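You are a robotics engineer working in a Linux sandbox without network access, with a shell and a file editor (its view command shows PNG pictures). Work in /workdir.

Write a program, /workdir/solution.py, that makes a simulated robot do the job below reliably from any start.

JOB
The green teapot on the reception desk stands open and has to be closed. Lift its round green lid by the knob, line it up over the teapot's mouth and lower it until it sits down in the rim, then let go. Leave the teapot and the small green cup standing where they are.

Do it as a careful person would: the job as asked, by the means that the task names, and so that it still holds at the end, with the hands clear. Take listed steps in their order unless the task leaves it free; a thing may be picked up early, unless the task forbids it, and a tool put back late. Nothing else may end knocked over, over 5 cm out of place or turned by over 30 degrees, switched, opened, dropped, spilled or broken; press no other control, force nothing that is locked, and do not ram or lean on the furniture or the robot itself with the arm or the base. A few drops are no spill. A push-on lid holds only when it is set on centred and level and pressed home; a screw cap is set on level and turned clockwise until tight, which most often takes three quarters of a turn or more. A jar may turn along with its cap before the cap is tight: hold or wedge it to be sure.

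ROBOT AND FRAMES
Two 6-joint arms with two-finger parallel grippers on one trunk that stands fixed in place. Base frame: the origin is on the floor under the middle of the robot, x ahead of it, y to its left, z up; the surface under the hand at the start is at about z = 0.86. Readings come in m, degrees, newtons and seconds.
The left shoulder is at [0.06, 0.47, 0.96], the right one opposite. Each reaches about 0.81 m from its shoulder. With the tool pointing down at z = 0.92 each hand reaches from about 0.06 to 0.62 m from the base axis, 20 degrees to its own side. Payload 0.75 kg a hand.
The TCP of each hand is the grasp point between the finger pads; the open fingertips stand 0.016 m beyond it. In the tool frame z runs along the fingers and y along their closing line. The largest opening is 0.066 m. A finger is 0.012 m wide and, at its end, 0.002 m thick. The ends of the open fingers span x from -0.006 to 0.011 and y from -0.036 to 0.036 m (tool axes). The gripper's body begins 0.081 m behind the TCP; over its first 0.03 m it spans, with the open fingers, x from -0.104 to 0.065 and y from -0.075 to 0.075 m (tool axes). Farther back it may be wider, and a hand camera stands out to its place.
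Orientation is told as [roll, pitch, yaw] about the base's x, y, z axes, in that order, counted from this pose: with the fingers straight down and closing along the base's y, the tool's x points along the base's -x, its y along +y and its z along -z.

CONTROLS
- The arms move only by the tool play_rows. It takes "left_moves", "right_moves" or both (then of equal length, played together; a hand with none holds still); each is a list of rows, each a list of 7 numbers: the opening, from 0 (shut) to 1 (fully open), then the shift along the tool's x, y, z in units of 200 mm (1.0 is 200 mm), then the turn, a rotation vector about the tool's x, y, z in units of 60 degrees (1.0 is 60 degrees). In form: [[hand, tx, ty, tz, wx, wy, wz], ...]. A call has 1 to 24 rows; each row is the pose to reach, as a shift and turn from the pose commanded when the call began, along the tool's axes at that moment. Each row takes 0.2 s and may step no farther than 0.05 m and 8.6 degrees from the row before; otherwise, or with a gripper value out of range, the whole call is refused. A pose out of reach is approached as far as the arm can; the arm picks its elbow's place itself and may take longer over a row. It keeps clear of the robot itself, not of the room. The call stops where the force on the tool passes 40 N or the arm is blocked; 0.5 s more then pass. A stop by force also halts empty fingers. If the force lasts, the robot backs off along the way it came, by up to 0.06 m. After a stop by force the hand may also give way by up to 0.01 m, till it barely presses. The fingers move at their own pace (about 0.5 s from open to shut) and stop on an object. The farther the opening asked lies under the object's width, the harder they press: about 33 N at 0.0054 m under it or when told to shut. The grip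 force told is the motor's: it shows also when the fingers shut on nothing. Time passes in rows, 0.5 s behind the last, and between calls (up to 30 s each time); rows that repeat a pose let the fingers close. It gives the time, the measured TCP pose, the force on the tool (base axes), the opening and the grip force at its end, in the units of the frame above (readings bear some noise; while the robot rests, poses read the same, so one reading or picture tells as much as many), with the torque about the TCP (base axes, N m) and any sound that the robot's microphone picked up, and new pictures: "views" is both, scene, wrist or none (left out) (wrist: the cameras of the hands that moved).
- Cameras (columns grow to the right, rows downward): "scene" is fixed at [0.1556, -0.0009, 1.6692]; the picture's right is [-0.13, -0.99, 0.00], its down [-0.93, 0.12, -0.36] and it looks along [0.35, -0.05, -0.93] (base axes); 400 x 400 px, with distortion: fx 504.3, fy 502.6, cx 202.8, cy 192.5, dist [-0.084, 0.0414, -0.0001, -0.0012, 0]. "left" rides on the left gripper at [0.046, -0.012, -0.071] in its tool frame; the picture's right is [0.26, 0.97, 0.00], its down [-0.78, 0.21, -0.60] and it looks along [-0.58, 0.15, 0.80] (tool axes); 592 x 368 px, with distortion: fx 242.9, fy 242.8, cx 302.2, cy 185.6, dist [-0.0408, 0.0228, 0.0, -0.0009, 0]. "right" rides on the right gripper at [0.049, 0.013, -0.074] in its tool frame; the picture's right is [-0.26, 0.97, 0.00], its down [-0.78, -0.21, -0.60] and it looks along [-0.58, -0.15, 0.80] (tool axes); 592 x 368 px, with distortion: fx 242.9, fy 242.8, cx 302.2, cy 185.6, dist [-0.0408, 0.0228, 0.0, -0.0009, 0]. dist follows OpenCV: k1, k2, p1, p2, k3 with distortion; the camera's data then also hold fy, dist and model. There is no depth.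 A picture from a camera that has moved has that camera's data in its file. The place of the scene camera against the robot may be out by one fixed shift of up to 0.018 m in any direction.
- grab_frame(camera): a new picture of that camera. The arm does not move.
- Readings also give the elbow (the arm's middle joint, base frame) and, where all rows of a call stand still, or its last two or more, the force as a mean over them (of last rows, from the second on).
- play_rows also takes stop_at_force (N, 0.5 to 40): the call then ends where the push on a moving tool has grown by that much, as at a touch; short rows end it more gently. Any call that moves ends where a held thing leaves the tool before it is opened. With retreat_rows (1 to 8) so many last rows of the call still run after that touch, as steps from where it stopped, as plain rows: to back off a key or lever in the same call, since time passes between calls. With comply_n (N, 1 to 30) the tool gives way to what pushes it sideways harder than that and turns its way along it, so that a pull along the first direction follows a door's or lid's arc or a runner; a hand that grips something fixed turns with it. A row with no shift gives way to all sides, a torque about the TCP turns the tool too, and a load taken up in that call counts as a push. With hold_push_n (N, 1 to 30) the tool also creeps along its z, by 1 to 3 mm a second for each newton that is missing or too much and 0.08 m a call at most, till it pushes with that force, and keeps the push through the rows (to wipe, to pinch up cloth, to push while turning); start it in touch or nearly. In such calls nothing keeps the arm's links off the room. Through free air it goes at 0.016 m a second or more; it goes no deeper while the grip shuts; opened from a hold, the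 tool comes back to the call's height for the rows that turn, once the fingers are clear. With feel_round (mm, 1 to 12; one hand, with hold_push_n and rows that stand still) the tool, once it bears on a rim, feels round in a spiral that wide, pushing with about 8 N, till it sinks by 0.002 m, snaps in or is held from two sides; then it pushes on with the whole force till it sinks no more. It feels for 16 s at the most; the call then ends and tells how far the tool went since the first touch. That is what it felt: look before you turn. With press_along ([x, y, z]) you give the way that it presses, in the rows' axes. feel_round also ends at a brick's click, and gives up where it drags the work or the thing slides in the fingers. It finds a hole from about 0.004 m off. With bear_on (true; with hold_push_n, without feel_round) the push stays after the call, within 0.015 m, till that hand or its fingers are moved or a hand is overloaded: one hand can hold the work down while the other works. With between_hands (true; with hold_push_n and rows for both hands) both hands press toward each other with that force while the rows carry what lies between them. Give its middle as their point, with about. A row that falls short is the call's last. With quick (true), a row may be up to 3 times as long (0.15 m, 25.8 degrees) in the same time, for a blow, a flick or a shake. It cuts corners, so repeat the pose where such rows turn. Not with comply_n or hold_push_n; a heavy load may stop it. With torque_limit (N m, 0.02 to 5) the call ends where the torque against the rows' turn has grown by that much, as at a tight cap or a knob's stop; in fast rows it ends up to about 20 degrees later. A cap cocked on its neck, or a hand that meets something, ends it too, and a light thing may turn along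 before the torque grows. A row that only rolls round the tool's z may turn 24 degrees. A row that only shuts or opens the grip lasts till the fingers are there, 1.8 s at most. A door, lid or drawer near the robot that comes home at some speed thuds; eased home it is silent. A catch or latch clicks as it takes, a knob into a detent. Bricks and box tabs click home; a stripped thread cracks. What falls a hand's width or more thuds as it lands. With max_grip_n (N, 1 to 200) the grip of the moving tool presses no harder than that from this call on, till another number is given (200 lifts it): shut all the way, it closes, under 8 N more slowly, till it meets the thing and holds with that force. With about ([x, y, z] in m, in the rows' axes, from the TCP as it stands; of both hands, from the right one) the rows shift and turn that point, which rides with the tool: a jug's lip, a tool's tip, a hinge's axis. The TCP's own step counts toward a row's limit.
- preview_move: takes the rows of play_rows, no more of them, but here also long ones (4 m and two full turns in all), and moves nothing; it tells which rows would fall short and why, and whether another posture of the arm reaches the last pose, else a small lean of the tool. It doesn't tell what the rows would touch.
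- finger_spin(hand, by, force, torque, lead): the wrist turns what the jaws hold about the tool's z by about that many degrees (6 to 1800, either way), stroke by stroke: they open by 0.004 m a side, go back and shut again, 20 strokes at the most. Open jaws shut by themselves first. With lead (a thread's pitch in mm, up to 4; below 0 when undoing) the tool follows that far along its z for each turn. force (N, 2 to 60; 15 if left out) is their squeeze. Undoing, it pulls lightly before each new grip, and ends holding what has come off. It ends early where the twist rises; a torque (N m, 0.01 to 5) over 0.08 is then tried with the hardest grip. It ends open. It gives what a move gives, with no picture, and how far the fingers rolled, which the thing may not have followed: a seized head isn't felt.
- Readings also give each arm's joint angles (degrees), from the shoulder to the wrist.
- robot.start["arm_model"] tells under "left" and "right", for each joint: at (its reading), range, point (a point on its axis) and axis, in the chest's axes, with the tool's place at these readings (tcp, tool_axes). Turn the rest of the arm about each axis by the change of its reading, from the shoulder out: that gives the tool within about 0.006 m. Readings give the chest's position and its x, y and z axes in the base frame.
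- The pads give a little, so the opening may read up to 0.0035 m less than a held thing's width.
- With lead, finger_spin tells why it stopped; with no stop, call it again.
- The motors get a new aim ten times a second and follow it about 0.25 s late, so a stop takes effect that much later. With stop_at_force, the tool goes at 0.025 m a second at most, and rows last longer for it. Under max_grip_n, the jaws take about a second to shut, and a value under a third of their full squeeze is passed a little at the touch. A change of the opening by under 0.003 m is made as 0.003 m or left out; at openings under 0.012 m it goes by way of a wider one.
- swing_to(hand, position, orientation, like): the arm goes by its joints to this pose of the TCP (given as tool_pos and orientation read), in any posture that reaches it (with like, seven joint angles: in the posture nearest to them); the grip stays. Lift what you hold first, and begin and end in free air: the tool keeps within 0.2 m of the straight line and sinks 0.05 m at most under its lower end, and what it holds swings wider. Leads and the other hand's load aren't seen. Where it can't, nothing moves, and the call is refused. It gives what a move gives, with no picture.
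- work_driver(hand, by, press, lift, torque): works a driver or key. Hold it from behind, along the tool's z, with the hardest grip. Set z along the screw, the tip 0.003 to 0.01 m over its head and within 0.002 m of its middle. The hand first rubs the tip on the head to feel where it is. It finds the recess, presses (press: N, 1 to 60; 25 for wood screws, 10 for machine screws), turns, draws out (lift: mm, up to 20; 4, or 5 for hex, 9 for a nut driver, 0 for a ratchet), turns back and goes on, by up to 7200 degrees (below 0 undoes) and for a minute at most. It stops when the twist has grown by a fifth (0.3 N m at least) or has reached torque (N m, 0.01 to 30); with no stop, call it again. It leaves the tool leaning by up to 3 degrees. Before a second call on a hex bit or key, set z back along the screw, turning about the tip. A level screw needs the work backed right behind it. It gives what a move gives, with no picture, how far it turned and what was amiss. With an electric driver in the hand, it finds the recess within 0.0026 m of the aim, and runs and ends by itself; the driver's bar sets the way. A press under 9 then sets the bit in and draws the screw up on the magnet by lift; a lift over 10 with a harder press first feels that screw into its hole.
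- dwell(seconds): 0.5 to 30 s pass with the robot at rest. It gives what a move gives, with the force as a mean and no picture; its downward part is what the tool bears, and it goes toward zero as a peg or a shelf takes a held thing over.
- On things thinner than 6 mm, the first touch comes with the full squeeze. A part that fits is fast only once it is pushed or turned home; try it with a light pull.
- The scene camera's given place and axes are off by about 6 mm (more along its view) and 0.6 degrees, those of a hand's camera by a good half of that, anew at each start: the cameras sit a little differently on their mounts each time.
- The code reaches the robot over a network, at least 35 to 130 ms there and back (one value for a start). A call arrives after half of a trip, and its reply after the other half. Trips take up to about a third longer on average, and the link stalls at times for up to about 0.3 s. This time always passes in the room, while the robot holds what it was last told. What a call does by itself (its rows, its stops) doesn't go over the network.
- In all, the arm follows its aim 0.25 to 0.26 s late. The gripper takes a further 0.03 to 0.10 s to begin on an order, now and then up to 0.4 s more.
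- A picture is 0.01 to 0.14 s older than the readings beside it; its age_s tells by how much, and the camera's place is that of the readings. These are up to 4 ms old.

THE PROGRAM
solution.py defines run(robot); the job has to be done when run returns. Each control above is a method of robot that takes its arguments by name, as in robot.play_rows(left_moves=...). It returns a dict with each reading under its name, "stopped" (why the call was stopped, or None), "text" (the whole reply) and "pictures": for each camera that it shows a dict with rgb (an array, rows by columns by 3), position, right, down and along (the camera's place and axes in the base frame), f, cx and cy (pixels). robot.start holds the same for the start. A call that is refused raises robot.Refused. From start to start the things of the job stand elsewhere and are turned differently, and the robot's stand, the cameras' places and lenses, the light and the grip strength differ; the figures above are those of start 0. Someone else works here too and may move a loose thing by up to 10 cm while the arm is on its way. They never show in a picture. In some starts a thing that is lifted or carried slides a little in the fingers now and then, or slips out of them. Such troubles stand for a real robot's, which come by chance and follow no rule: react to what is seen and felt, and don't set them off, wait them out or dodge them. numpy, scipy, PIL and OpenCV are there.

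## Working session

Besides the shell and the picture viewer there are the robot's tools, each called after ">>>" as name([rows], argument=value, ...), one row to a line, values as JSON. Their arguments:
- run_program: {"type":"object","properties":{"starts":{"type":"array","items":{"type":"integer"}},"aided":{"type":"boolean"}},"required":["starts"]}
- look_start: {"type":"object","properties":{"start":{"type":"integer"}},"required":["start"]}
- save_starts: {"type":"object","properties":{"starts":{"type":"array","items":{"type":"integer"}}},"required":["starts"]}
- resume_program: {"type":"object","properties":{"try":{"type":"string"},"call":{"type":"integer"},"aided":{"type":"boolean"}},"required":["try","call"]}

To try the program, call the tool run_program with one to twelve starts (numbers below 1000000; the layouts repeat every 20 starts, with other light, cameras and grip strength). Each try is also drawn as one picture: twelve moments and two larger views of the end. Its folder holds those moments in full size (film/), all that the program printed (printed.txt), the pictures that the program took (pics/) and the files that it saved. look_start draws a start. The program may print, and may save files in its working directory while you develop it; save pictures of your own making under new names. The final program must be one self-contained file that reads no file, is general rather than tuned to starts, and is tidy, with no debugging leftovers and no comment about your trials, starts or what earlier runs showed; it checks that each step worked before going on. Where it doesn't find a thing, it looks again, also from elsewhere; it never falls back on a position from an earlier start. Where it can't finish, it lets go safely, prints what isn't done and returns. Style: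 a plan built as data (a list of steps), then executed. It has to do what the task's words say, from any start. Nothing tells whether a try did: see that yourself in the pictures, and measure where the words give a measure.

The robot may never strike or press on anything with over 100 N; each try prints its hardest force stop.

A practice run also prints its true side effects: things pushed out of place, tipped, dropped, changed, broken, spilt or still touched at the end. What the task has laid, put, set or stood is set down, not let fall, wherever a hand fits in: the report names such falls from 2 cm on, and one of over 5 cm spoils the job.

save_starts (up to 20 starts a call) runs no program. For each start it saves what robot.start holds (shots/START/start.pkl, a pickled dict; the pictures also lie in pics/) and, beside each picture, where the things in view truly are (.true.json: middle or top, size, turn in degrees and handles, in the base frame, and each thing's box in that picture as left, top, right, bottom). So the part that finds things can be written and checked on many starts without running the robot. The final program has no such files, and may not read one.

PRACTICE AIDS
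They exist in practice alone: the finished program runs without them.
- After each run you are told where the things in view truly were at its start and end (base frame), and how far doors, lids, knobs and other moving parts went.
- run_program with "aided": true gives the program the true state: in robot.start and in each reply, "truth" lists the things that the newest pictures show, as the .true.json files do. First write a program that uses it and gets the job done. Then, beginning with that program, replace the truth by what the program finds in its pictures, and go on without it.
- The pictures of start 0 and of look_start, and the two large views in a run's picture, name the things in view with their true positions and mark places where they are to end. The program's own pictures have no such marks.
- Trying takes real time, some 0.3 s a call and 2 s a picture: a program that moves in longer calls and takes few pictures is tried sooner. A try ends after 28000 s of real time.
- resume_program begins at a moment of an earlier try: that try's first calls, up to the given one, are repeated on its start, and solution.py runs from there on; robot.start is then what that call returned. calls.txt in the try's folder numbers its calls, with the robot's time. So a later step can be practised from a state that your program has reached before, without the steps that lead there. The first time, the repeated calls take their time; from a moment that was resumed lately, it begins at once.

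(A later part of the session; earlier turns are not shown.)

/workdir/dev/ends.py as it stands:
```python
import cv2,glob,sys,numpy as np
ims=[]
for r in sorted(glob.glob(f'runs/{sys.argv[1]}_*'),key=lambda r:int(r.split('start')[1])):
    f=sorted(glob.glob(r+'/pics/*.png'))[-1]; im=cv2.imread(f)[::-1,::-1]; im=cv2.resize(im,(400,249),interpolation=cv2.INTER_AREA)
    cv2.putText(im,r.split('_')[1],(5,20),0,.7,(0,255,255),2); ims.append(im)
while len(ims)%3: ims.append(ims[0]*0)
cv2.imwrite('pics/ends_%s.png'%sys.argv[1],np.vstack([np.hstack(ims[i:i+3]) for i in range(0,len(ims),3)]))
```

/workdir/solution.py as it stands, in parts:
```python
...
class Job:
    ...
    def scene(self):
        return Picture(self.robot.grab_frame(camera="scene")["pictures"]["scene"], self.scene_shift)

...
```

View /workdir/pics/z736.png

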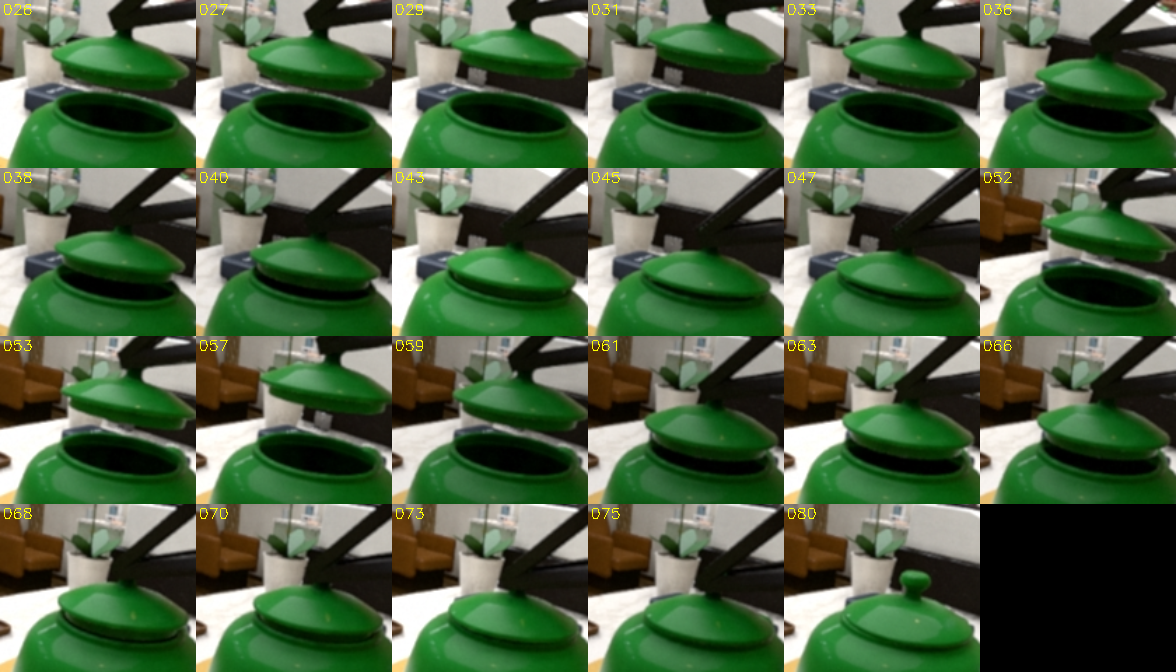

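>>> run_program(starts=[20400,31721,42042,53364,64690,75912,86237,97559,108885,219111,320427,431756])

```text
start 20400: the program ran to its end; ended at 57 s after 47 calls; force stops 0; side effects: none; picture: runs/024_start20400/film.png
truly, at the start (base frame, m): teapot lid middle [0.44, -0.15, 0.88], turned -90.0 degrees; teapot middle [0.51, 0.053, 0.919], turned -90.0 degrees; tea cup middle [0.36, -0.01, 0.888], turned -90.0 degrees; visit card middle [0.35, 0.26, 0.86], turned -87.0 degrees; card terminal cancel button middle [0.575, -0.174, 0.898], slid to -0.0 (shut 0.0, open 0.003); card terminal enter button middle [0.575, -0.226, 0.898], slid to -0.0 (shut 0.0, open 0.003); card terminal facial key middle [0.61, -0.174, 0.898], slid to -0.0 (shut 0.0, open 0.003); card terminal lash key middle [0.61, -0.2, 0.898], slid to -0.0 (shut 0.0, open 0.003); card terminal nails key middle [0.61, -0.226, 0.898], slid to -0.0 (shut 0.0, open 0.003); loyalty stamp middle [0.49, 0.32, 0.899], turned -90.0 degrees; sample drawer middle [0.476, -0.1, 0.719], slid to 0.0 (shut 0.0, open 0.39); card terminal middle [0.65, -0.2, 0.878], turned -90.0 degrees; visit card middle [0.35, 0.42, 0.86], turned -90.0 degrees; gift card middle [0.65, 0.02, 0.86], turned -85.0 degrees
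truly, at the end (base frame, m): teapot lid middle [0.511, 0.053, 0.989], turned -48.0 degrees; teapot middle [0.51, 0.053, 0.919], turned -90.0 degrees; visit card middle [0.35, 0.26, 0.86], turned -87.0 degrees; visit card middle [0.35, 0.42, 0.86], turned -90.0 degrees; loyalty stamp middle [0.49, 0.32, 0.899], turned -90.0 degrees; coin middle [0.496, -0.445, 0.884], turned -90.0 degrees; ink pad middle [0.51, 0.46, 0.868], turned -90.0 degrees; coin middle [0.496, -0.508, 0.884], turned -90.0 degrees; tea cup middle [0.36, -0.01, 0.888], turned -90.0 degrees; card terminal enter button middle [0.575, -0.226, 0.898], slid to -0.0 (shut 0.0, open 0.003); card terminal cancel button middle [0.575, -0.174, 0.898], slid to -0.0 (shut 0.0, open 0.003); coin middle [0.496, -0.57, 0.884], turned -90.0 degrees; card terminal nails key middle [0.61, -0.226, 0.898], slid to -0.0 (shut 0.0, open 0.003); card terminal lash key middle [0.61, -0.2, 0.898], slid to -0.0 (shut 0.0, open 0.003); card terminal facial key middle [0.61, -0.174, 0.898], slid to -0.0 (shut 0.0, open 0.003)
truly, parts that move: card terminal cancel button slides from 0 (shut) to 3 (open) mm: -0 at the start, -0 to -0 on the way, -0 at the end; card terminal enter button slides from 0 (shut) to 3 (open) mm: -0 at the start, -0 to -0 on the way, -0 at the end; card terminal facial key slides from 0 (shut) to 3 (open) mm: -0 at the start, -0 to -0 on the way, -0 at the end; card terminal lash key slides from 0 (shut) to 3 (open) mm: -0 at the start, -0 to -0 on the way, -0 at the end; card terminal nails key slides from 0 (shut) to 3 (open) mm: -0 at the start, -0 to -0 on the way, -0 at the end; sample drawer slides from 0 (shut) to 390 (open) mm: 0 at the start, 0 to 0 on the way, 0 at the end; treatment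 timer start button slides from 0 (shut) to 3 (open) mm: -0 at the start, -0 to -0 on the way, -0 at the end; timer minutes dial turns from 0 (shut) to 180 (open) degrees: 0 at the start, 0 to 0 on the way, 0 at the end
The lid sits in the teapot's rim.

start 31721: the program ran to its end; ended at 62 s after 51 calls; force stops 0; side effects: none; picture: runs/024_start31721/film.png
truly, at the start (base frame, m): teapot lid middle [0.39, -0.05, 0.88], turned -90.0 degrees; teapot middle [0.46, 0.154, 0.919], turned -90.0 degrees; tea cup middle [0.31, 0.09, 0.888], turned -90.0 degrees; visit card middle [0.3, 0.36, 0.86], turned -87.0 degrees; card terminal cancel button middle [0.525, -0.074, 0.898], slid to -0.0 (shut 0.0, open 0.003); card terminal enter button middle [0.525, -0.126, 0.898], slid to -0.0 (shut 0.0, open 0.003); card terminal facial key middle [0.56, -0.074, 0.898], slid to -0.0 (shut 0.0, open 0.003); card terminal lash key middle [0.56, -0.1, 0.898], slid to -0.0 (shut 0.0, open 0.003); card terminal nails key middle [0.56, -0.126, 0.898], slid to -0.0 (shut 0.0, open 0.003); loyalty stamp middle [0.44, 0.42, 0.899], turned -90.0 degrees; gift card middle [0.6, 0.12, 0.86], turned -85.0 degrees; card terminal middle [0.6, -0.1, 0.878], turned -90.0 degrees; visit card middle [0.3, 0.52, 0.86], turned -90.0 degrees; treatment timer start button middle [0.643, 0.302, 0.887], slid to -0.0 (shut 0.0, open 0.003); till one key middle [0.49, -0.445, 1.021], slid to -0.0 (shut 0.0, open 0.002); timer minutes dial middle [0.66, 0.352, 0.894], turned to 0.0 degrees (shut 0.0, open 180.0)
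truly, at the end (base frame, m): teapot lid middle [0.461, 0.152, 0.989], turned -70.0 degrees; teapot middle [0.46, 0.154, 0.919], turned -90.0 degrees; visit card middle [0.3, 0.36, 0.86], turned -87.0 degrees; till one key middle [0.49, -0.445, 1.021], slid to -0.0 (shut 0.0, open 0.002); coin middle [0.446, -0.345, 0.884], turned -90.0 degrees; till five key middle [0.513, -0.469, 1.028], slid to -0.0 (shut 0.0, open 0.002); tea cup middle [0.31, 0.09, 0.888], turned -90.0 degrees; coin middle [0.446, -0.408, 0.884], turned -90.0 degrees; loyalty stamp middle [0.44, 0.42, 0.899], turned -90.0 degrees; visit card middle [0.3, 0.52, 0.86], turned -90.0 degrees; coin middle [0.446, -0.47, 0.884], turned -90.0 degrees; till cash key middle [0.467, -0.589, 1.014], slid to -0.0 (shut 0.0, open 0.002); till cash drawer middle [0.515, -0.47, 0.896], slid to 0.0 (shut 0.0, open 0.3); card terminal enter button middle [0.525, -0.126, 0.898], slid to -0.0 (shut 0.0, open 0.003); till void key middle [0.536, -0.589, 1.036], slid to -0.0 (shut 0.0, open 0.002); card terminal nails key middle [0.56, -0.126, 0.898], slid to -0.0 (shut 0.0, open 0.003)
truly, parts that move: card terminal cancel button slides from 0 (shut) to 3 (open) mm: -0 at the start, -0 to -0 on the way, -0 at the end; card terminal enter button slides from 0 (shut) to 3 (open) mm: -0 at the start, -0 to -0 on the way, -0 at the end; card terminal facial key slides from 0 (shut) to 3 (open) mm: -0 at the start, -0 to -0 on the way, -0 at the end; card terminal lash key slides from 0 (shut) to 3 (open) mm: -0 at the start, -0 to -0 on the way, -0 at the end; card terminal nails key slides from 0 (shut) to 3 (open) mm: -0 at the start, -0 to -0 on the way, -0 at the end; treatment timer start button slides from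 0 (shut) to 3 (open) mm: -0 at the start, -0 to -0 on the way, -0 at the end; till one key slides from 0 (shut) to 2 (open) mm: -0 at the start, -0 to -0 on the way, -0 at the end; timer minutes dial turns from 0 (shut) to 180 (open) degrees: 0 at the start, 0 to 0 on the way, 0 at the end
The lid sits in the teapot's rim.

start 42042: the program ran to its end; ended at 154 s after 124 calls; force stops 0; side effects: none; picture: runs/024_start42042/film.png
truly, at the start (base frame, m): teapot lid middle [0.44, -0.1, 0.88], turned -90.0 degrees; teapot middle [0.51, 0.104, 0.919], turned -90.0 degrees; tea cup middle [0.36, 0.04, 0.888], turned -90.0 degrees; visit card middle [0.35, 0.31, 0.86], turned -87.0 degrees; card terminal cancel button middle [0.575, -0.124, 0.898], slid to -0.0 (shut 0.0, open 0.003); card terminal enter button middle [0.575, -0.176, 0.898], slid to -0.0 (shut 0.0, open 0.003); loyalty stamp middle [0.49, 0.37, 0.899], turned -90.0 degrees; card terminal lash key middle [0.61, -0.15, 0.898], slid to -0.0 (shut 0.0, open 0.003); card terminal facial key middle [0.61, -0.124, 0.898], slid to -0.0 (shut 0.0, open 0.003); card terminal nails key middle [0.61, -0.176, 0.898], slid to -0.0 (shut 0.0, open 0.003); card terminal middle [0.65, -0.15, 0.878], turned -90.0 degrees; visit card middle [0.35, 0.47, 0.86], turned -90.0 degrees; sample drawer middle [0.476, -0.05, 0.719], slid to 0.0 (shut 0.0, open 0.39); gift card middle [0.65, 0.07, 0.86], turned -85.0 degrees; treatment timer start button middle [0.693, 0.252, 0.887], slid to -0.0 (shut 0.0, open 0.003); ink pad middle [0.51, 0.51, 0.868], turned -90.0 degrees
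truly, at the end (base frame, m): teapot lid middle [0.509, 0.097, 0.989], turned -47.0 degrees; teapot middle [0.51, 0.104, 0.919], turned -90.0 degrees; visit card middle [0.35, 0.31, 0.86], turned -87.0 degrees; visit card middle [0.35, 0.47, 0.86], turned -90.0 degrees; loyalty stamp middle [0.49, 0.37, 0.899], turned -90.0 degrees; coin middle [0.496, -0.458, 0.884], turned -90.0 degrees; tea cup middle [0.36, 0.04, 0.888], turned -90.0 degrees; ink pad middle [0.51, 0.51, 0.868], turned -90.0 degrees; coin middle [0.496, -0.52, 0.884], turned -90.0 degrees; card terminal enter button middle [0.575, -0.176, 0.898], slid to -0.0 (shut 0.0, open 0.003); card terminal cancel button middle [0.575, -0.124, 0.898], slid to -0.0 (shut 0.0, open 0.003); till cash drawer middle [0.565, -0.52, 0.896], slid to 0.0 (shut 0.0, open 0.3)
truly, parts that move: card terminal cancel button slides from 0 (shut) to 3 (open) mm: -0 at the start, -0 to -0 on the way, -0 at the end; card terminal enter button slides from 0 (shut) to 3 (open) mm: -0 at the start, -0 to -0 on the way, -0 at the end; card terminal lash key slides from 0 (shut) to 3 (open) mm: -0 at the start, -0 to -0 on the way, -0 at the end; card terminal facial key slides from 0 (shut) to 3 (open) mm: -0 at the start, -0 to -0 on the way, -0 at the end; card terminal nails key slides from 0 (shut) to 3 (open) mm: -0 at the start, -0 to -0 on the way, -0 at the end; sample drawer slides from 0 (shut) to 390 (open) mm: 0 at the start, 0 to 0 on the way, 0 at the end; treatment timer start button slides from 0 (shut) to 3 (open) mm: -0 at the start, -0 to -0 on the way, -0 at the end; till cash drawer slides from 0 (shut) to 300 (open) mm: 0 at the start, 0 to 0 on the way, 0 at the end
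Could not lift the lid by its knob: the left arm fell short: stopped in row 7 (left hand): the held thing left the tool; the commanded pose is now the measured one.
Could not try the grip on the knob: the lid hangs badly in the fingers.
Could not lift the lid by its knob: the left arm fell short: stopped in row 6 (left hand): the held thing left the tool; the commanded pose is now the measured one.
The lid sits in the teapot's rim.

start 53364: the program ran to its end; ended at 62 s after 49 calls; force stops 0; side effects: none; picture: runs/024_start53364/film.png
truly, at the start (base frame, m): teapot lid middle [0.49, -0.15, 0.88], turned -90.0 degrees; teapot middle [0.56, 0.054, 0.919], turned -90.0 degrees; tea cup middle [0.41, -0.01, 0.888], turned -90.0 degrees; visit card middle [0.4, 0.26, 0.86], turned -87.0 degrees; card terminal cancel button middle [0.625, -0.174, 0.898], slid to -0.0 (shut 0.0, open 0.003); card terminal enter button middle [0.625, -0.226, 0.898], slid to -0.0 (shut 0.0, open 0.003); card terminal facial key middle [0.66, -0.174, 0.898], slid to -0.0 (shut 0.0, open 0.003); card terminal lash key middle [0.66, -0.2, 0.898], slid to -0.0 (shut 0.0, open 0.003); card terminal nails key middle [0.66, -0.226, 0.898], slid to -0.0 (shut 0.0, open 0.003); sample drawer middle [0.526, -0.1, 0.719], slid to 0.0 (shut 0.0, open 0.39); loyalty stamp middle [0.54, 0.32, 0.899], turned -90.0 degrees; card terminal middle [0.7, -0.2, 0.878], turned -90.0 degrees; visit card middle [0.4, 0.42, 0.86], turned -90.0 degrees
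truly, at the end (base frame, m): teapot lid middle [0.558, 0.052, 0.989], turned -46.0 degrees; teapot middle [0.56, 0.054, 0.919], turned -90.0 degrees; visit card middle [0.4, 0.26, 0.86], turned -87.0 degrees; visit card middle [0.4, 0.42, 0.86], turned -90.0 degrees; loyalty stamp middle [0.54, 0.32, 0.899], turned -90.0 degrees; tea cup middle [0.41, -0.01, 0.888], turned -90.0 degrees; till one key middle [0.59, -0.545, 1.021], slid to -0.0 (shut 0.0, open 0.002); card terminal enter button middle [0.625, -0.226, 0.898], slid to -0.0 (shut 0.0, open 0.003)
truly, parts that move: card terminal cancel button slides from 0 (shut) to 3 (open) mm: -0 at the start, -0 to -0 on the way, -0 at the end; card terminal enter button slides from 0 (shut) to 3 (open) mm: -0 at the start, -0 to -0 on the way, -0 at the end; card terminal facial key slides from 0 (shut) to 3 (open) mm: -0 at the start, -0 to -0 on the way, -0 at the end; card terminal lash key slides from 0 (shut) to 3 (open) mm: -0 at the start, -0 to -0 on the way, -0 at the end; card terminal nails key slides from 0 (shut) to 3 (open) mm: -0 at the start, -0 to -0 on the way, -0 at the end; sample drawer slides from 0 (shut) to 390 (open) mm: 0 at the start, 0 to 0 on the way, 0 at the end; till one key slides from 0 (shut) to 2 (open) mm: -0 at the start, -0 to -0 on the way, -0 at the end; treatment timer start button slides from 0 (shut) to 3 (open) mm: -0 at the start, -0 to -0 on the way, -0 at the end
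The lid sits in the teapot's rim.

start 64690: the program ran to its end; ended at 81 s after 61 calls; force stops 0; side effects: none; picture: runs/024_start64690/film.png
truly, at the start (base frame, m): teapot lid middle [0.49, -0.2, 0.88], turned -90.0 degrees; teapot middle [0.56, 0.003, 0.919], turned -90.0 degrees; tea cup middle [0.41, -0.06, 0.888], turned -90.0 degrees; visit card middle [0.4, 0.21, 0.86], turned -87.0 degrees; till cash key middle [0.567, -0.739, 1.014], slid to -0.0 (shut 0.0, open 0.002); till one key middle [0.59, -0.595, 1.021], slid to -0.0 (shut 0.0, open 0.002); till void key middle [0.636, -0.739, 1.036], slid to -0.0 (shut 0.0, open 0.002); till five key middle [0.613, -0.619, 1.028], slid to -0.0 (shut 0.0, open 0.002); loyalty stamp middle [0.54, 0.27, 0.899], turned -90.0 degrees; visit card middle [0.4, 0.37, 0.86], turned -90.0 degrees; till cash drawer middle [0.615, -0.62, 0.896], slid to 0.0 (shut 0.0, open 0.3)
truly, at the end (base frame, m): teapot lid middle [0.561, 0.002, 0.989], turned -63.0 degrees; teapot middle [0.56, 0.003, 0.919], turned -90.0 degrees; visit card middle [0.4, 0.37, 0.86], turned -90.0 degrees; visit card middle [0.4, 0.21, 0.86], turned -87.0 degrees; loyalty stamp middle [0.54, 0.27, 0.899], turned -90.0 degrees; tea cup middle [0.41, -0.06, 0.888], turned -90.0 degrees; ink pad middle [0.56, 0.41, 0.868], turned -90.0 degrees; card terminal enter button middle [0.625, -0.276, 0.898], slid to -0.0 (shut 0.0, open 0.003); card terminal cancel button middle [0.625, -0.224, 0.898], slid to -0.0 (shut 0.0, open 0.003); till one key middle [0.59, -0.595, 1.021], slid to -0.0 (shut 0.0, open 0.002)
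truly, parts that move: till cash key slides from 0 (shut) to 2 (open) mm: -0 at the start, -0 to -0 on the way, -0 at the end; till one key slides from 0 (shut) to 2 (open) mm: -0 at the start, -0 to -0 on the way, -0 at the end; till void key slides from 0 (shut) to 2 (open) mm: -0 at the start, -0 to -0 on the way, -0 at the end; till five key slides from 0 (shut) to 2 (open) mm: -0 at the start, -0 to -0 on the way, -0 at the end; till cash drawer slides from 0 (shut) to 300 (open) mm: 0 at the start, 0 to 0 on the way, 0 at the end; card terminal enter button slides from 0 (shut) to 3 (open) mm: -0 at the start, -0 to -0 on the way, -0 at the end; card terminal cancel button slides from 0 (shut) to 3 (open) mm: -0 at the start, -0 to -0 on the way, -0 at the end; card terminal facial key slides from 0 (shut) to 3 (open) mm: -0 at the start, -0 to -0 on the way, -0 at the end
Could not bring the fingers to the lid: the lid is not where it was.
The lid sits in the teapot's rim.

start 75912: the program ran to its end; ended at 64 s after 51 calls; force stops 0; side effects: none; picture: runs/024_start75912/film.png
truly, at the start (base frame, m): teapot lid middle [0.39, -0.1, 0.88], turned -90.0 degrees; teapot middle [0.46, 0.104, 0.919], turned -90.0 degrees; tea cup middle [0.31, 0.04, 0.888], turned -90.0 degrees; visit card middle [0.3, 0.31, 0.86], turned -87.0 degrees; card terminal cancel button middle [0.525, -0.124, 0.898], slid to -0.0 (shut 0.0, open 0.003); card terminal enter button middle [0.525, -0.176, 0.898], slid to -0.0 (shut 0.0, open 0.003); card terminal facial key middle [0.56, -0.124, 0.898], slid to -0.0 (shut 0.0, open 0.003); card terminal lash key middle [0.56, -0.15, 0.898], slid to -0.0 (shut 0.0, open 0.003); card terminal nails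 key middle [0.56, -0.176, 0.898], slid to -0.0 (shut 0.0, open 0.003); sample drawer middle [0.426, -0.05, 0.719], slid to 0.0 (shut 0.0, open 0.39); card terminal middle [0.6, -0.15, 0.878], turned -90.0 degrees; gift card middle [0.6, 0.07, 0.86], turned -85.0 degrees; visit card middle [0.3, 0.47, 0.86], turned -90.0 degrees; treatment timer start button middle [0.643, 0.252, 0.887], slid to -0.0 (shut 0.0, open 0.003)
truly, at the end (base frame, m): teapot lid middle [0.461, 0.102, 0.989], turned -59.0 degrees; teapot middle [0.46, 0.104, 0.919], turned -90.0 degrees; visit card middle [0.3, 0.31, 0.86], turned -87.0 degrees; till one key middle [0.49, -0.495, 1.021], slid to -0.0 (shut 0.0, open 0.002); coin middle [0.446, -0.395, 0.884], turned -90.0 degrees; coin middle [0.446, -0.458, 0.884], turned -90.0 degrees; till five key middle [0.513, -0.519, 1.028], slid to -0.0 (shut 0.0, open 0.002); tea cup middle [0.31, 0.04, 0.888], turned -90.0 degrees; coin middle [0.446, -0.52, 0.884], turned -90.0 degrees; card terminal enter button middle [0.525, -0.176, 0.898], slid to -0.0 (shut 0.0, open 0.003); card terminal cancel button middle [0.525, -0.124, 0.898], slid to -0.0 (shut 0.0, open 0.003); till cash drawer middle [0.515, -0.52, 0.896], slid to 0.0 (shut 0.0, open 0.3); card terminal nails key middle [0.56, -0.176, 0.898], slid to -0.0 (shut 0.0, open 0.003); card terminal lash key middle [0.56, -0.15, 0.898], slid to -0.0 (shut 0.0, open 0.003); card terminal facial key middle [0.56, -0.124, 0.898], slid to -0.0 (shut 0.0, open 0.003)
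truly, parts that move: card terminal cancel button slides from 0 (shut) to 3 (open) mm: -0 at the start, -0 to -0 on the way, -0 at the end; card terminal enter button slides from 0 (shut) to 3 (open) mm: -0 at the start, -0 to -0 on the way, -0 at the end; card terminal facial key slides from 0 (shut) to 3 (open) mm: -0 at the start, -0 to -0 on the way, -0 at the end; card terminal lash key slides from 0 (shut) to 3 (open) mm: -0 at the start, -0 to -0 on the way, -0 at the end; card terminal nails key slides from 0 (shut) to 3 (open) mm: -0 at the start, -0 to -0 on the way, -0 at the end; sample drawer slides from 0 (shut) to 390 (open) mm: 0 at the start, 0 to 0 on the way, 0 at the end; treatment timer start button slides from 0 (shut) to 3 (open) mm: -0 at the start, -0 to -0 on the way, -0 at the end; till cash drawer slides from 0 (shut) to 300 (open) mm: 0 at the start, 0 to 0 on the way, 0 at the end
The lid sits in the teapot's rim.

start 86237: the program ran to its end; ended at 63 s after 46 calls; force stops 0; side effects: none; picture: runs/024_start86237/film.png
truly, at the start (base frame, m): teapot lid middle [0.49, 0.0, 0.88], turned -90.0 degrees; teapot middle [0.56, 0.203, 0.919], turned -90.0 degrees; tea cup middle [0.41, 0.14, 0.888], turned -90.0 degrees; visit card middle [0.4, 0.41, 0.86], turned -87.0 degrees; loyalty stamp middle [0.54, 0.47, 0.899], turned -90.0 degrees; visit card middle [0.4, 0.57, 0.86], turned -90.0 degrees; card terminal enter button middle [0.625, -0.076, 0.898], slid to -0.0 (shut 0.0, open 0.003); card terminal cancel button middle [0.625, -0.024, 0.898], slid to -0.0 (shut 0.0, open 0.003); card terminal nails key middle [0.66, -0.076, 0.898], slid to -0.0 (shut 0.0, open 0.003); card terminal lash key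 middle [0.66, -0.05, 0.898], slid to -0.0 (shut 0.0, open 0.003); card terminal facial key middle [0.66, -0.024, 0.898], slid to -0.0 (shut 0.0, open 0.003); gift card middle [0.7, 0.17, 0.86], turned -85.0 degrees; ink pad middle [0.56, 0.61, 0.868], turned -90.0 degrees; sample drawer middle [0.526, 0.05, 0.719], slid to 0.0 (shut 0.0, open 0.39); treatment timer start button middle [0.743, 0.352, 0.887], slid to -0.0 (shut 0.0, open 0.003)
truly, at the end (base frame, m): teapot lid middle [0.558, 0.198, 0.989], turned -69.0 degrees; teapot middle [0.56, 0.203, 0.919], turned -90.0 degrees; visit card middle [0.4, 0.41, 0.86], turned -87.0 degrees; tea cup middle [0.41, 0.14, 0.888], turned -90.0 degrees; till one key middle [0.59, -0.395, 1.021], slid to -0.0 (shut 0.0, open 0.002); till five key middle [0.613, -0.419, 1.028], slid to -0.0 (shut 0.0, open 0.002); loyalty stamp middle [0.54, 0.47, 0.899], turned -90.0 degrees; till cash drawer middle [0.615, -0.42, 0.896], slid to 0.0 (shut 0.0, open 0.3)
truly, parts that move: card terminal enter button slides from 0 (shut) to 3 (open) mm: -0 at the start, -0 to -0 on the way, -0 at the end; card terminal cancel button slides from 0 (shut) to 3 (open) mm: -0 at the start, -0 to -0 on the way, -0 at the end; card terminal nails key slides from 0 (shut) to 3 (open) mm: -0 at the start, -0 to -0 on the way, -0 at the end; card terminal lash key slides from 0 (shut) to 3 (open) mm: -0 at the start, -0 to -0 on the way, -0 at the end; card terminal facial key slides from 0 (shut) to 3 (open) mm: -0 at the start, -0 to -0 on the way, -0 at the end; sample drawer slides from 0 (shut) to 390 (open) mm: 0 at the start, 0 to 0 on the way, 0 at the end; treatment timer start button slides from 0 (shut) to 3 (open) mm: -0 at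 the start, -0 to -0 on the way, -0 at the end; till cash drawer slides from 0 (shut) to 300 (open) mm: 0 at the start, 0 to 0 on the way, 0 at the end
The lid sits in the teapot's rim.

start 97559: the program ran to its end; ended at 58 s after 48 calls; force stops 0; side effects: none; picture: runs/024_start97559/film.png
truly, at the start (base frame, m): teapot lid middle [0.39, 0.0, 0.88], turned -90.0 degrees; teapot middle [0.46, 0.204, 0.919], turned -90.0 degrees; tea cup middle [0.31, 0.14, 0.888], turned -90.0 degrees; visit card middle [0.3, 0.41, 0.86], turned -87.0 degrees; loyalty stamp middle [0.44, 0.47, 0.899], turned -90.0 degrees; card terminal enter button middle [0.525, -0.076, 0.898], slid to -0.0 (shut 0.0, open 0.003); card terminal cancel button middle [0.525, -0.024, 0.898], slid to -0.0 (shut 0.0, open 0.003); card terminal lash key middle [0.56, -0.05, 0.898], slid to -0.0 (shut 0.0, open 0.003); card terminal nails key middle [0.56, -0.076, 0.898], slid to -0.0 (shut 0.0, open 0.003); card terminal facial key middle [0.56, -0.024, 0.898], slid to -0.0 (shut 0.0, open 0.003); treatment timer start button middle [0.643, 0.352, 0.887], slid to -0.0 (shut 0.0, open 0.003); gift card middle [0.6, 0.17, 0.86], turned -85.0 degrees; timer minutes dial middle [0.66, 0.402, 0.894], turned to 0.0 degrees (shut 0.0, open 180.0); visit card middle [0.3, 0.57, 0.86], turned -90.0 degrees; treatment timer middle [0.66, 0.38, 0.872], turned -90.0 degrees; card terminal middle [0.6, -0.05, 0.878], turned -90.0 degrees
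truly, at the end (base frame, m): teapot lid middle [0.461, 0.198, 0.989], turned -76.0 degrees; teapot middle [0.46, 0.204, 0.919], turned -90.0 degrees; till one key middle [0.49, -0.395, 1.021], slid to -0.0 (shut 0.0, open 0.002); visit card middle [0.3, 0.41, 0.86], turned -87.0 degrees; tea cup middle [0.31, 0.14, 0.888], turned -90.0 degrees; till five key middle [0.513, -0.419, 1.028], slid to -0.0 (shut 0.0, open 0.002); coin middle [0.446, -0.295, 0.884], turned -90.0 degrees; coin middle [0.446, -0.358, 0.884], turned -90.0 degrees; coin middle [0.446, -0.42, 0.884], turned -90.0 degrees; till cash key middle [0.467, -0.539, 1.014], slid to -0.0 (shut 0.0, open 0.002); loyalty stamp middle [0.44, 0.47, 0.899], turned -90.0 degrees; till cash drawer middle [0.515, -0.42, 0.896], slid to 0.0 (shut 0.0, open 0.3); card terminal enter button middle [0.525, -0.076, 0.898], slid to -0.0 (shut 0.0, open 0.003)
truly, parts that move: card terminal enter button slides from 0 (shut) to 3 (open) mm: -0 at the start, -0 to -0 on the way, -0 at the end; card terminal cancel button slides from 0 (shut) to 3 (open) mm: -0 at the start, -0 to -0 on the way, -0 at the end; card terminal lash key slides from 0 (shut) to 3 (open) mm: -0 at the start, -0 to -0 on the way, -0 at the end; card terminal nails key slides from 0 (shut) to 3 (open) mm: -0 at the start, -0 to -0 on the way, -0 at the end; card terminal facial key slides from 0 (shut) to 3 (open) mm: -0 at the start, -0 to -0 on the way, -0 at the end; treatment timer start button slides from 0 (shut) to 3 (open) mm: -0 at the start, -0 to -0 on the way, -0 at the end; timer minutes dial turns from 0 (shut) to 180 (open) degrees: 0 at the start, 0 to 0 on the way, 0 at the end; till cash drawer slides from 0 (shut) to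 300 (open) mm: 0 at the start, 0 to 0 on the way, 0 at the end
The lid sits in the teapot's rim.

start 108885: the program ran to its end; ended at 59 s after 51 calls; force stops 0; side effects: none; picture: runs/024_start108885/film.png
truly, at the start (base frame, m): teapot lid middle [0.49, -0.15, 0.88], turned -90.0 degrees; teapot middle [0.56, 0.054, 0.919], turned -90.0 degrees; tea cup middle [0.41, -0.01, 0.888], turned -90.0 degrees; visit card middle [0.4, 0.26, 0.86], turned -87.0 degrees; card terminal cancel button middle [0.625, -0.174, 0.898], slid to -0.0 (shut 0.0, open 0.003); card terminal enter button middle [0.625, -0.226, 0.898], slid to -0.0 (shut 0.0, open 0.003); card terminal facial key middle [0.66, -0.174, 0.898], slid to -0.0 (shut 0.0, open 0.003); card terminal lash key middle [0.66, -0.2, 0.898], slid to -0.0 (shut 0.0, open 0.003); card terminal nails key middle [0.66, -0.226, 0.898], slid to -0.0 (shut 0.0, open 0.003); sample drawer middle [0.526, -0.1, 0.719], slid to 0.0 (shut 0.0, open 0.39); loyalty stamp middle [0.54, 0.32, 0.899], turned -90.0 degrees; visit card middle [0.4, 0.42, 0.86], turned -90.0 degrees; card terminal middle [0.7, -0.2, 0.878], turned -90.0 degrees
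truly, at the end (base frame, m): teapot lid middle [0.559, 0.047, 0.989], turned -49.0 degrees; teapot middle [0.56, 0.054, 0.919], turned -90.0 degrees; visit card middle [0.4, 0.26, 0.86], turned -87.0 degrees; loyalty stamp middle [0.54, 0.32, 0.899], turned -90.0 degrees; tea cup middle [0.41, -0.01, 0.888], turned -90.0 degrees; ink pad middle [0.56, 0.46, 0.868], turned -90.0 degrees; card terminal enter button middle [0.625, -0.226, 0.898], slid to -0.0 (shut 0.0, open 0.003)
truly, parts that move: card terminal cancel button slides from 0 (shut) to 3 (open) mm: -0 at the start, -0 to -0 on the way, -0 at the end; card terminal enter button slides from 0 (shut) to 3 (open) mm: -0 at the start, -0 to -0 on the way, -0 at the end; card terminal facial key slides from 0 (shut) to 3 (open) mm: -0 at the start, -0 to -0 on the way, -0 at the end; card terminal lash key slides from 0 (shut) to 3 (open) mm: -0 at the start, -0 to -0 on the way, -0 at the end; card terminal nails key slides from 0 (shut) to 3 (open) mm: -0 at the start, -0 to -0 on the way, -0 at the end; sample drawer slides from 0 (shut) to 390 (open) mm: 0 at the start, 0 to 0 on the way, 0 at the end; till one key slides from 0 (shut) to 2 (open) mm: -0 at the start, -0 to -0 on the way, -0 at the end; treatment timer start button slides from 0 (shut) to 3 (open) mm: -0 at the start, -0 to -0 on the way, -0 at the end
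The lid sits in the teapot's rim.

start 219111: the program ran to its end; ended at 58 s after 51 calls; force stops 0; side effects: none; picture: runs/024_start219111/film.png
truly, at the start (base frame, m): teapot lid middle [0.39, -0.2, 0.88], turned -90.0 degrees; teapot middle [0.46, 0.003, 0.919], turned -90.0 degrees; card terminal enter button middle [0.525, -0.276, 0.898], slid to -0.0 (shut 0.0, open 0.003); card terminal cancel button middle [0.525, -0.224, 0.898], slid to -0.0 (shut 0.0, open 0.003); card terminal nails key middle [0.56, -0.276, 0.898], slid to -0.0 (shut 0.0, open 0.003); card terminal lash key middle [0.56, -0.25, 0.898], slid to -0.0 (shut 0.0, open 0.003); card terminal facial key middle [0.56, -0.224, 0.898], slid to -0.0 (shut 0.0, open 0.003); tea cup middle [0.31, -0.06, 0.888], turned -90.0 degrees; visit card middle [0.3, 0.21, 0.86], turned -87.0 degrees; card terminal middle [0.6, -0.25, 0.878], turned -90.0 degrees; loyalty stamp middle [0.44, 0.27, 0.899], turned -90.0 degrees; sample drawer middle [0.426, -0.15, 0.719], slid to 0.0 (shut 0.0, open 0.39); till five key middle [0.513, -0.619, 1.028], slid to -0.0 (shut 0.0, open 0.002); gift card middle [0.6, -0.03, 0.86], turned -85.0 degrees; visit card middle [0.3, 0.37, 0.86], turned -90.0 degrees; potted orchid middle [0.755, -0.324, 1.055], turned -90.0 degrees
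truly, at the end (base frame, m): teapot lid middle [0.461, 0.002, 0.989], turned -45.0 degrees; teapot middle [0.46, 0.003, 0.919], turned -90.0 degrees; visit card middle [0.3, 0.21, 0.86], turned -87.0 degrees; loyalty stamp middle [0.44, 0.27, 0.899], turned -90.0 degrees; card terminal enter button middle [0.525, -0.276, 0.898], slid to -0.0 (shut 0.0, open 0.003); tea cup middle [0.31, -0.06, 0.888], turned -90.0 degrees; card terminal cancel button middle [0.525, -0.224, 0.898], slid to -0.0 (shut 0.0, open 0.003); till one key middle [0.49, -0.595, 1.021], slid to -0.0 (shut 0.0, open 0.002); card terminal nails key middle [0.56, -0.276, 0.898], slid to -0.0 (shut 0.0, open 0.003); card terminal lash key middle [0.56, -0.25, 0.898], slid to -0.0 (shut 0.0, open 0.003); card terminal facial key middle [0.56, -0.224, 0.898], slid to -0.0 (shut 0.0, open 0.003); till five key middle [0.513, -0.619, 1.028], slid to -0.0 (shut 0.0, open 0.002); card terminal middle [0.6, -0.25, 0.878], turned -90.0 degrees
truly, parts that move: card terminal enter button slides from 0 (shut) to 3 (open) mm: -0 at the start, -0 to -0 on the way, -0 at the end; card terminal cancel button slides from 0 (shut) to 3 (open) mm: -0 at the start, -0 to -0 on the way, -0 at the end; card terminal nails key slides from 0 (shut) to 3 (open) mm: -0 at the start, -0 to -0 on the way, -0 at the end; card terminal lash key slides from 0 (shut) to 3 (open) mm: -0 at the start, -0 to -0 on the way, -0 at the end; card terminal facial key slides from 0 (shut) to 3 (open) mm: -0 at the start, -0 to -0 on the way, -0 at the end; sample drawer slides from 0 (shut) to 390 (open) mm: 0 at the start, 0 to 0 on the way, 0 at the end; till five key slides from 0 (shut) to 2 (open) mm: -0 at the start, -0 to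 -0 on the way, -0 at the end; till one key slides from 0 (shut) to 2 (open) mm: -0 at the start, -0 to -0 on the way, -0 at the end
The lid sits in the teapot's rim.

start 320427: the program ran to its end; ended at 55 s after 44 calls; force stops 0; side effects: none; picture: runs/024_start320427/film.png
truly, at the start (base frame, m): teapot lid middle [0.49, -0.1, 0.88], turned -90.0 degrees; teapot middle [0.56, 0.103, 0.919], turned -90.0 degrees; tea cup middle [0.41, 0.04, 0.888], turned -90.0 degrees; visit card middle [0.4, 0.31, 0.86], turned -87.0 degrees; loyalty stamp middle [0.54, 0.37, 0.899], turned -90.0 degrees; visit card middle [0.4, 0.47, 0.86], turned -90.0 degrees; card terminal cancel button middle [0.625, -0.124, 0.898], slid to -0.0 (shut 0.0, open 0.003); card terminal enter button middle [0.625, -0.176, 0.898], slid to -0.0 (shut 0.0, open 0.003); card terminal facial key middle [0.66, -0.124, 0.898], slid to -0.0 (shut 0.0, open 0.003); gift card middle [0.7, 0.07, 0.86], turned -85.0 degrees; card terminal lash key middle [0.66, -0.15, 0.898], slid to -0.0 (shut 0.0, open 0.003); card terminal nails key middle [0.66, -0.176, 0.898], slid to -0.0 (shut 0.0, open 0.003); sample drawer middle [0.526, -0.05, 0.719], slid to 0.0 (shut 0.0, open 0.39)
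truly, at the end (base frame, m): teapot lid middle [0.558, 0.099, 0.989], turned -53.0 degrees; teapot middle [0.56, 0.103, 0.919], turned -90.0 degrees; visit card middle [0.4, 0.31, 0.86], turned -87.0 degrees; visit card middle [0.4, 0.47, 0.86], turned -90.0 degrees; loyalty stamp middle [0.54, 0.37, 0.899], turned -90.0 degrees; tea cup middle [0.41, 0.04, 0.888], turned -90.0 degrees; till one key middle [0.59, -0.495, 1.021], slid to -0.0 (shut 0.0, open 0.002); ink pad middle [0.56, 0.51, 0.868], turned -90.0 degrees
truly, parts that move: card terminal cancel button slides from 0 (shut) to 3 (open) mm: -0 at the start, -0 to -0 on the way, -0 at the end; card terminal enter button slides from 0 (shut) to 3 (open) mm: -0 at the start, -0 to -0 on the way, -0 at the end; card terminal facial key slides from 0 (shut) to 3 (open) mm: -0 at the start, -0 to -0 on the way, -0 at the end; card terminal lash key slides from 0 (shut) to 3 (open) mm: -0 at the start, -0 to -0 on the way, -0 at the end; card terminal nails key slides from 0 (shut) to 3 (open) mm: -0 at the start, -0 to -0 on the way, -0 at the end; sample drawer slides from 0 (shut) to 390 (open) mm: 0 at the start, 0 to 0 on the way, 0 at the end; treatment timer start button slides from 0 (shut) to 3 (open) mm: -0 at the start, -0 to -0 on the way, -0 at the end; till one key slides from 0 (shut) to 2 (open) mm: -0 at the start, -0 to -0 on the way, -0 at the end
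The lid sits in the teapot's rim.

start 431756: the program ran to its end; ended at 63 s after 51 calls; force stops 0; side effects: none; picture: runs/024_start431756/film.png
truly, at the start (base frame, m): teapot lid middle [0.49, -0.15, 0.88], turned -90.0 degrees; teapot middle [0.56, 0.054, 0.919], turned -90.0 degrees; tea cup middle [0.41, -0.01, 0.888], turned -90.0 degrees; visit card middle [0.4, 0.26, 0.86], turned -87.0 degrees; card terminal enter button middle [0.625, -0.226, 0.898], slid to -0.0 (shut 0.0, open 0.003); card terminal cancel button middle [0.625, -0.174, 0.898], slid to -0.0 (shut 0.0, open 0.003); loyalty stamp middle [0.54, 0.32, 0.899], turned -90.0 degrees; card terminal nails key middle [0.66, -0.226, 0.898], slid to -0.0 (shut 0.0, open 0.003); card terminal lash key middle [0.66, -0.2, 0.898], slid to -0.0 (shut 0.0, open 0.003); card terminal facial key middle [0.66, -0.174, 0.898], slid to -0.0 (shut 0.0, open 0.003); visit card middle [0.4, 0.42, 0.86], turned -90.0 degrees; card terminal middle [0.7, -0.2, 0.878], turned -90.0 degrees; sample drawer middle [0.526, -0.1, 0.719], slid to 0.0 (shut 0.0, open 0.39); till one key middle [0.59, -0.545, 1.021], slid to -0.0 (shut 0.0, open 0.002); ink pad middle [0.56, 0.46, 0.868], turned -90.0 degrees; gift card middle [0.7, 0.02, 0.86], turned -85.0 degrees
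truly, at the end (base frame, m): teapot lid middle [0.563, 0.049, 0.989], turned -49.0 degrees; teapot middle [0.56, 0.054, 0.919], turned -90.0 degrees; visit card middle [0.4, 0.26, 0.86], turned -87.0 degrees; visit card middle [0.4, 0.42, 0.86], turned -90.0 degrees; loyalty stamp middle [0.54, 0.32, 0.899], turned -90.0 degrees; tea cup middle [0.41, -0.01, 0.888], turned -90.0 degrees
truly, parts that move: card terminal enter button slides from 0 (shut) to 3 (open) mm: -0 at the start, -0 to -0 on the way, -0 at the end; card terminal cancel button slides from 0 (shut) to 3 (open) mm: -0 at the start, -0 to -0 on the way, -0 at the end; card terminal nails key slides from 0 (shut) to 3 (open) mm: -0 at the start, -0 to -0 on the way, -0 at the end; card terminal lash key slides from 0 (shut) to 3 (open) mm: -0 at the start, -0 to -0 on the way, -0 at the end; card terminal facial key slides from 0 (shut) to 3 (open) mm: -0 at the start, -0 to -0 on the way, -0 at the end; sample drawer slides from 0 (shut) to 390 (open) mm: 0 at the start, 0 to 0 on the way, 0 at the end; till one key slides from 0 (shut) to 2 (open) mm: -0 at the start, -0 to -0 on the way, -0 at the end; treatment timer start button slides from 0 (shut) to 3 (open) mm: -0 at the start, -0 to -0 on the way, -0 at the end
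The lid sits in the teapot's rim.
```

```bash
cd /workdir; python3 dev/ends.py 024; cmp solution.py dev/final_v1.py && cmp solution.py runs/024_start20400/solution.py && echo same; python3 - <<'E'
import cv2,glob,numpy as np
ims=[]
for r in('023_start858','024_start64690','023_start966','024_start42042'):
    for f in sorted(glob.glob(f'runs/{r}/pics/*scene.png'))[1::3]:
        im=cv2.resize(cv2.imread(f),(240,240),interpolation=cv2.INTER_AREA); cv2.putText(im,r[9:]+' '+f.split('/')[-1][:3],(3,16),0,.55,(0,0,255),2); ims.append(im)
while len(ims)%5: ims.append(ims[0]*0)
cv2.imwrite('pics/surveys.png',np.vstack([np.hstack(ims[i:i+5]) for i in range(0,len(ims),5)]))
E
```

```text
same
```

View /workdir/pics/ends_024.png

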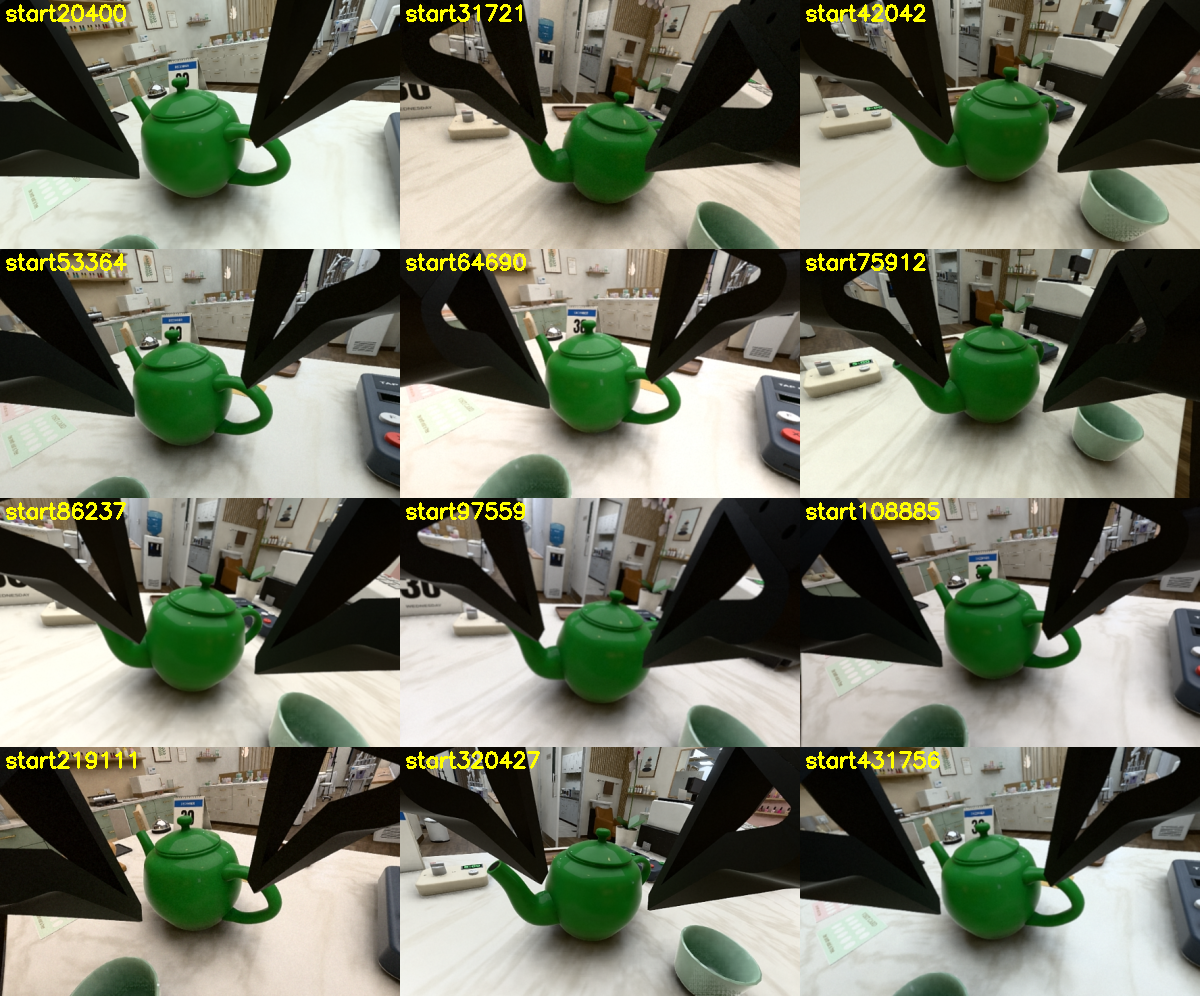

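View /workdir/pics/surveys.png

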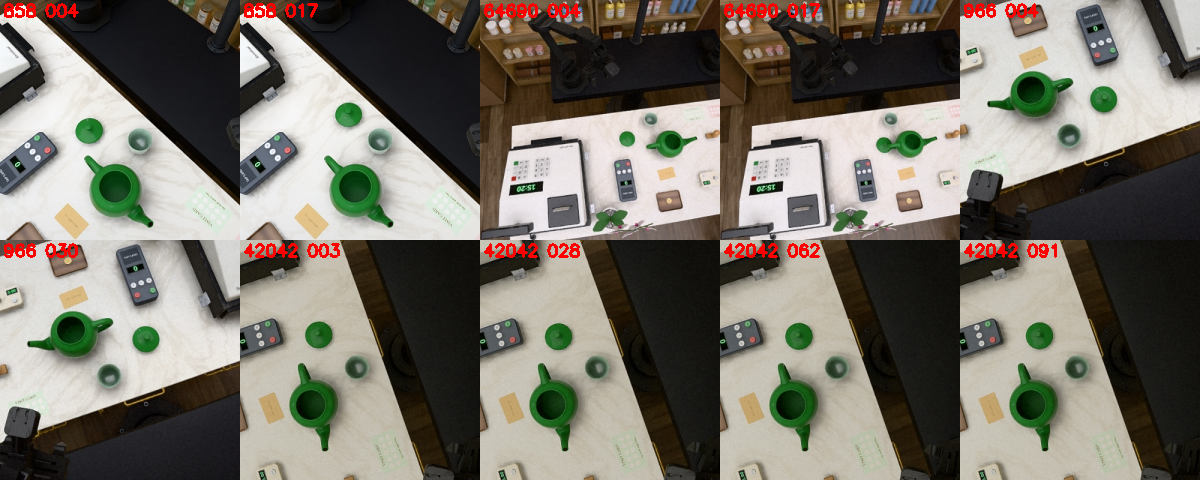

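```bash
cd /workdir && cmp solution.py dev/final_v1.py && echo "identical to tested build" && python3 -c "import ast;t=ast.parse(open('solution.py').read());print('run defined:',any(getattr(n,'name','')=='run' for n in t.body))" && wc -l solution.py && (grep -nE "open\(|imread|imwrite|pickle|np\.load|truth" solution.py || echo "no file access / truth use")
```

```text
identical to tested build
run defined: True
1222 solution.py
no file access / truth use
```

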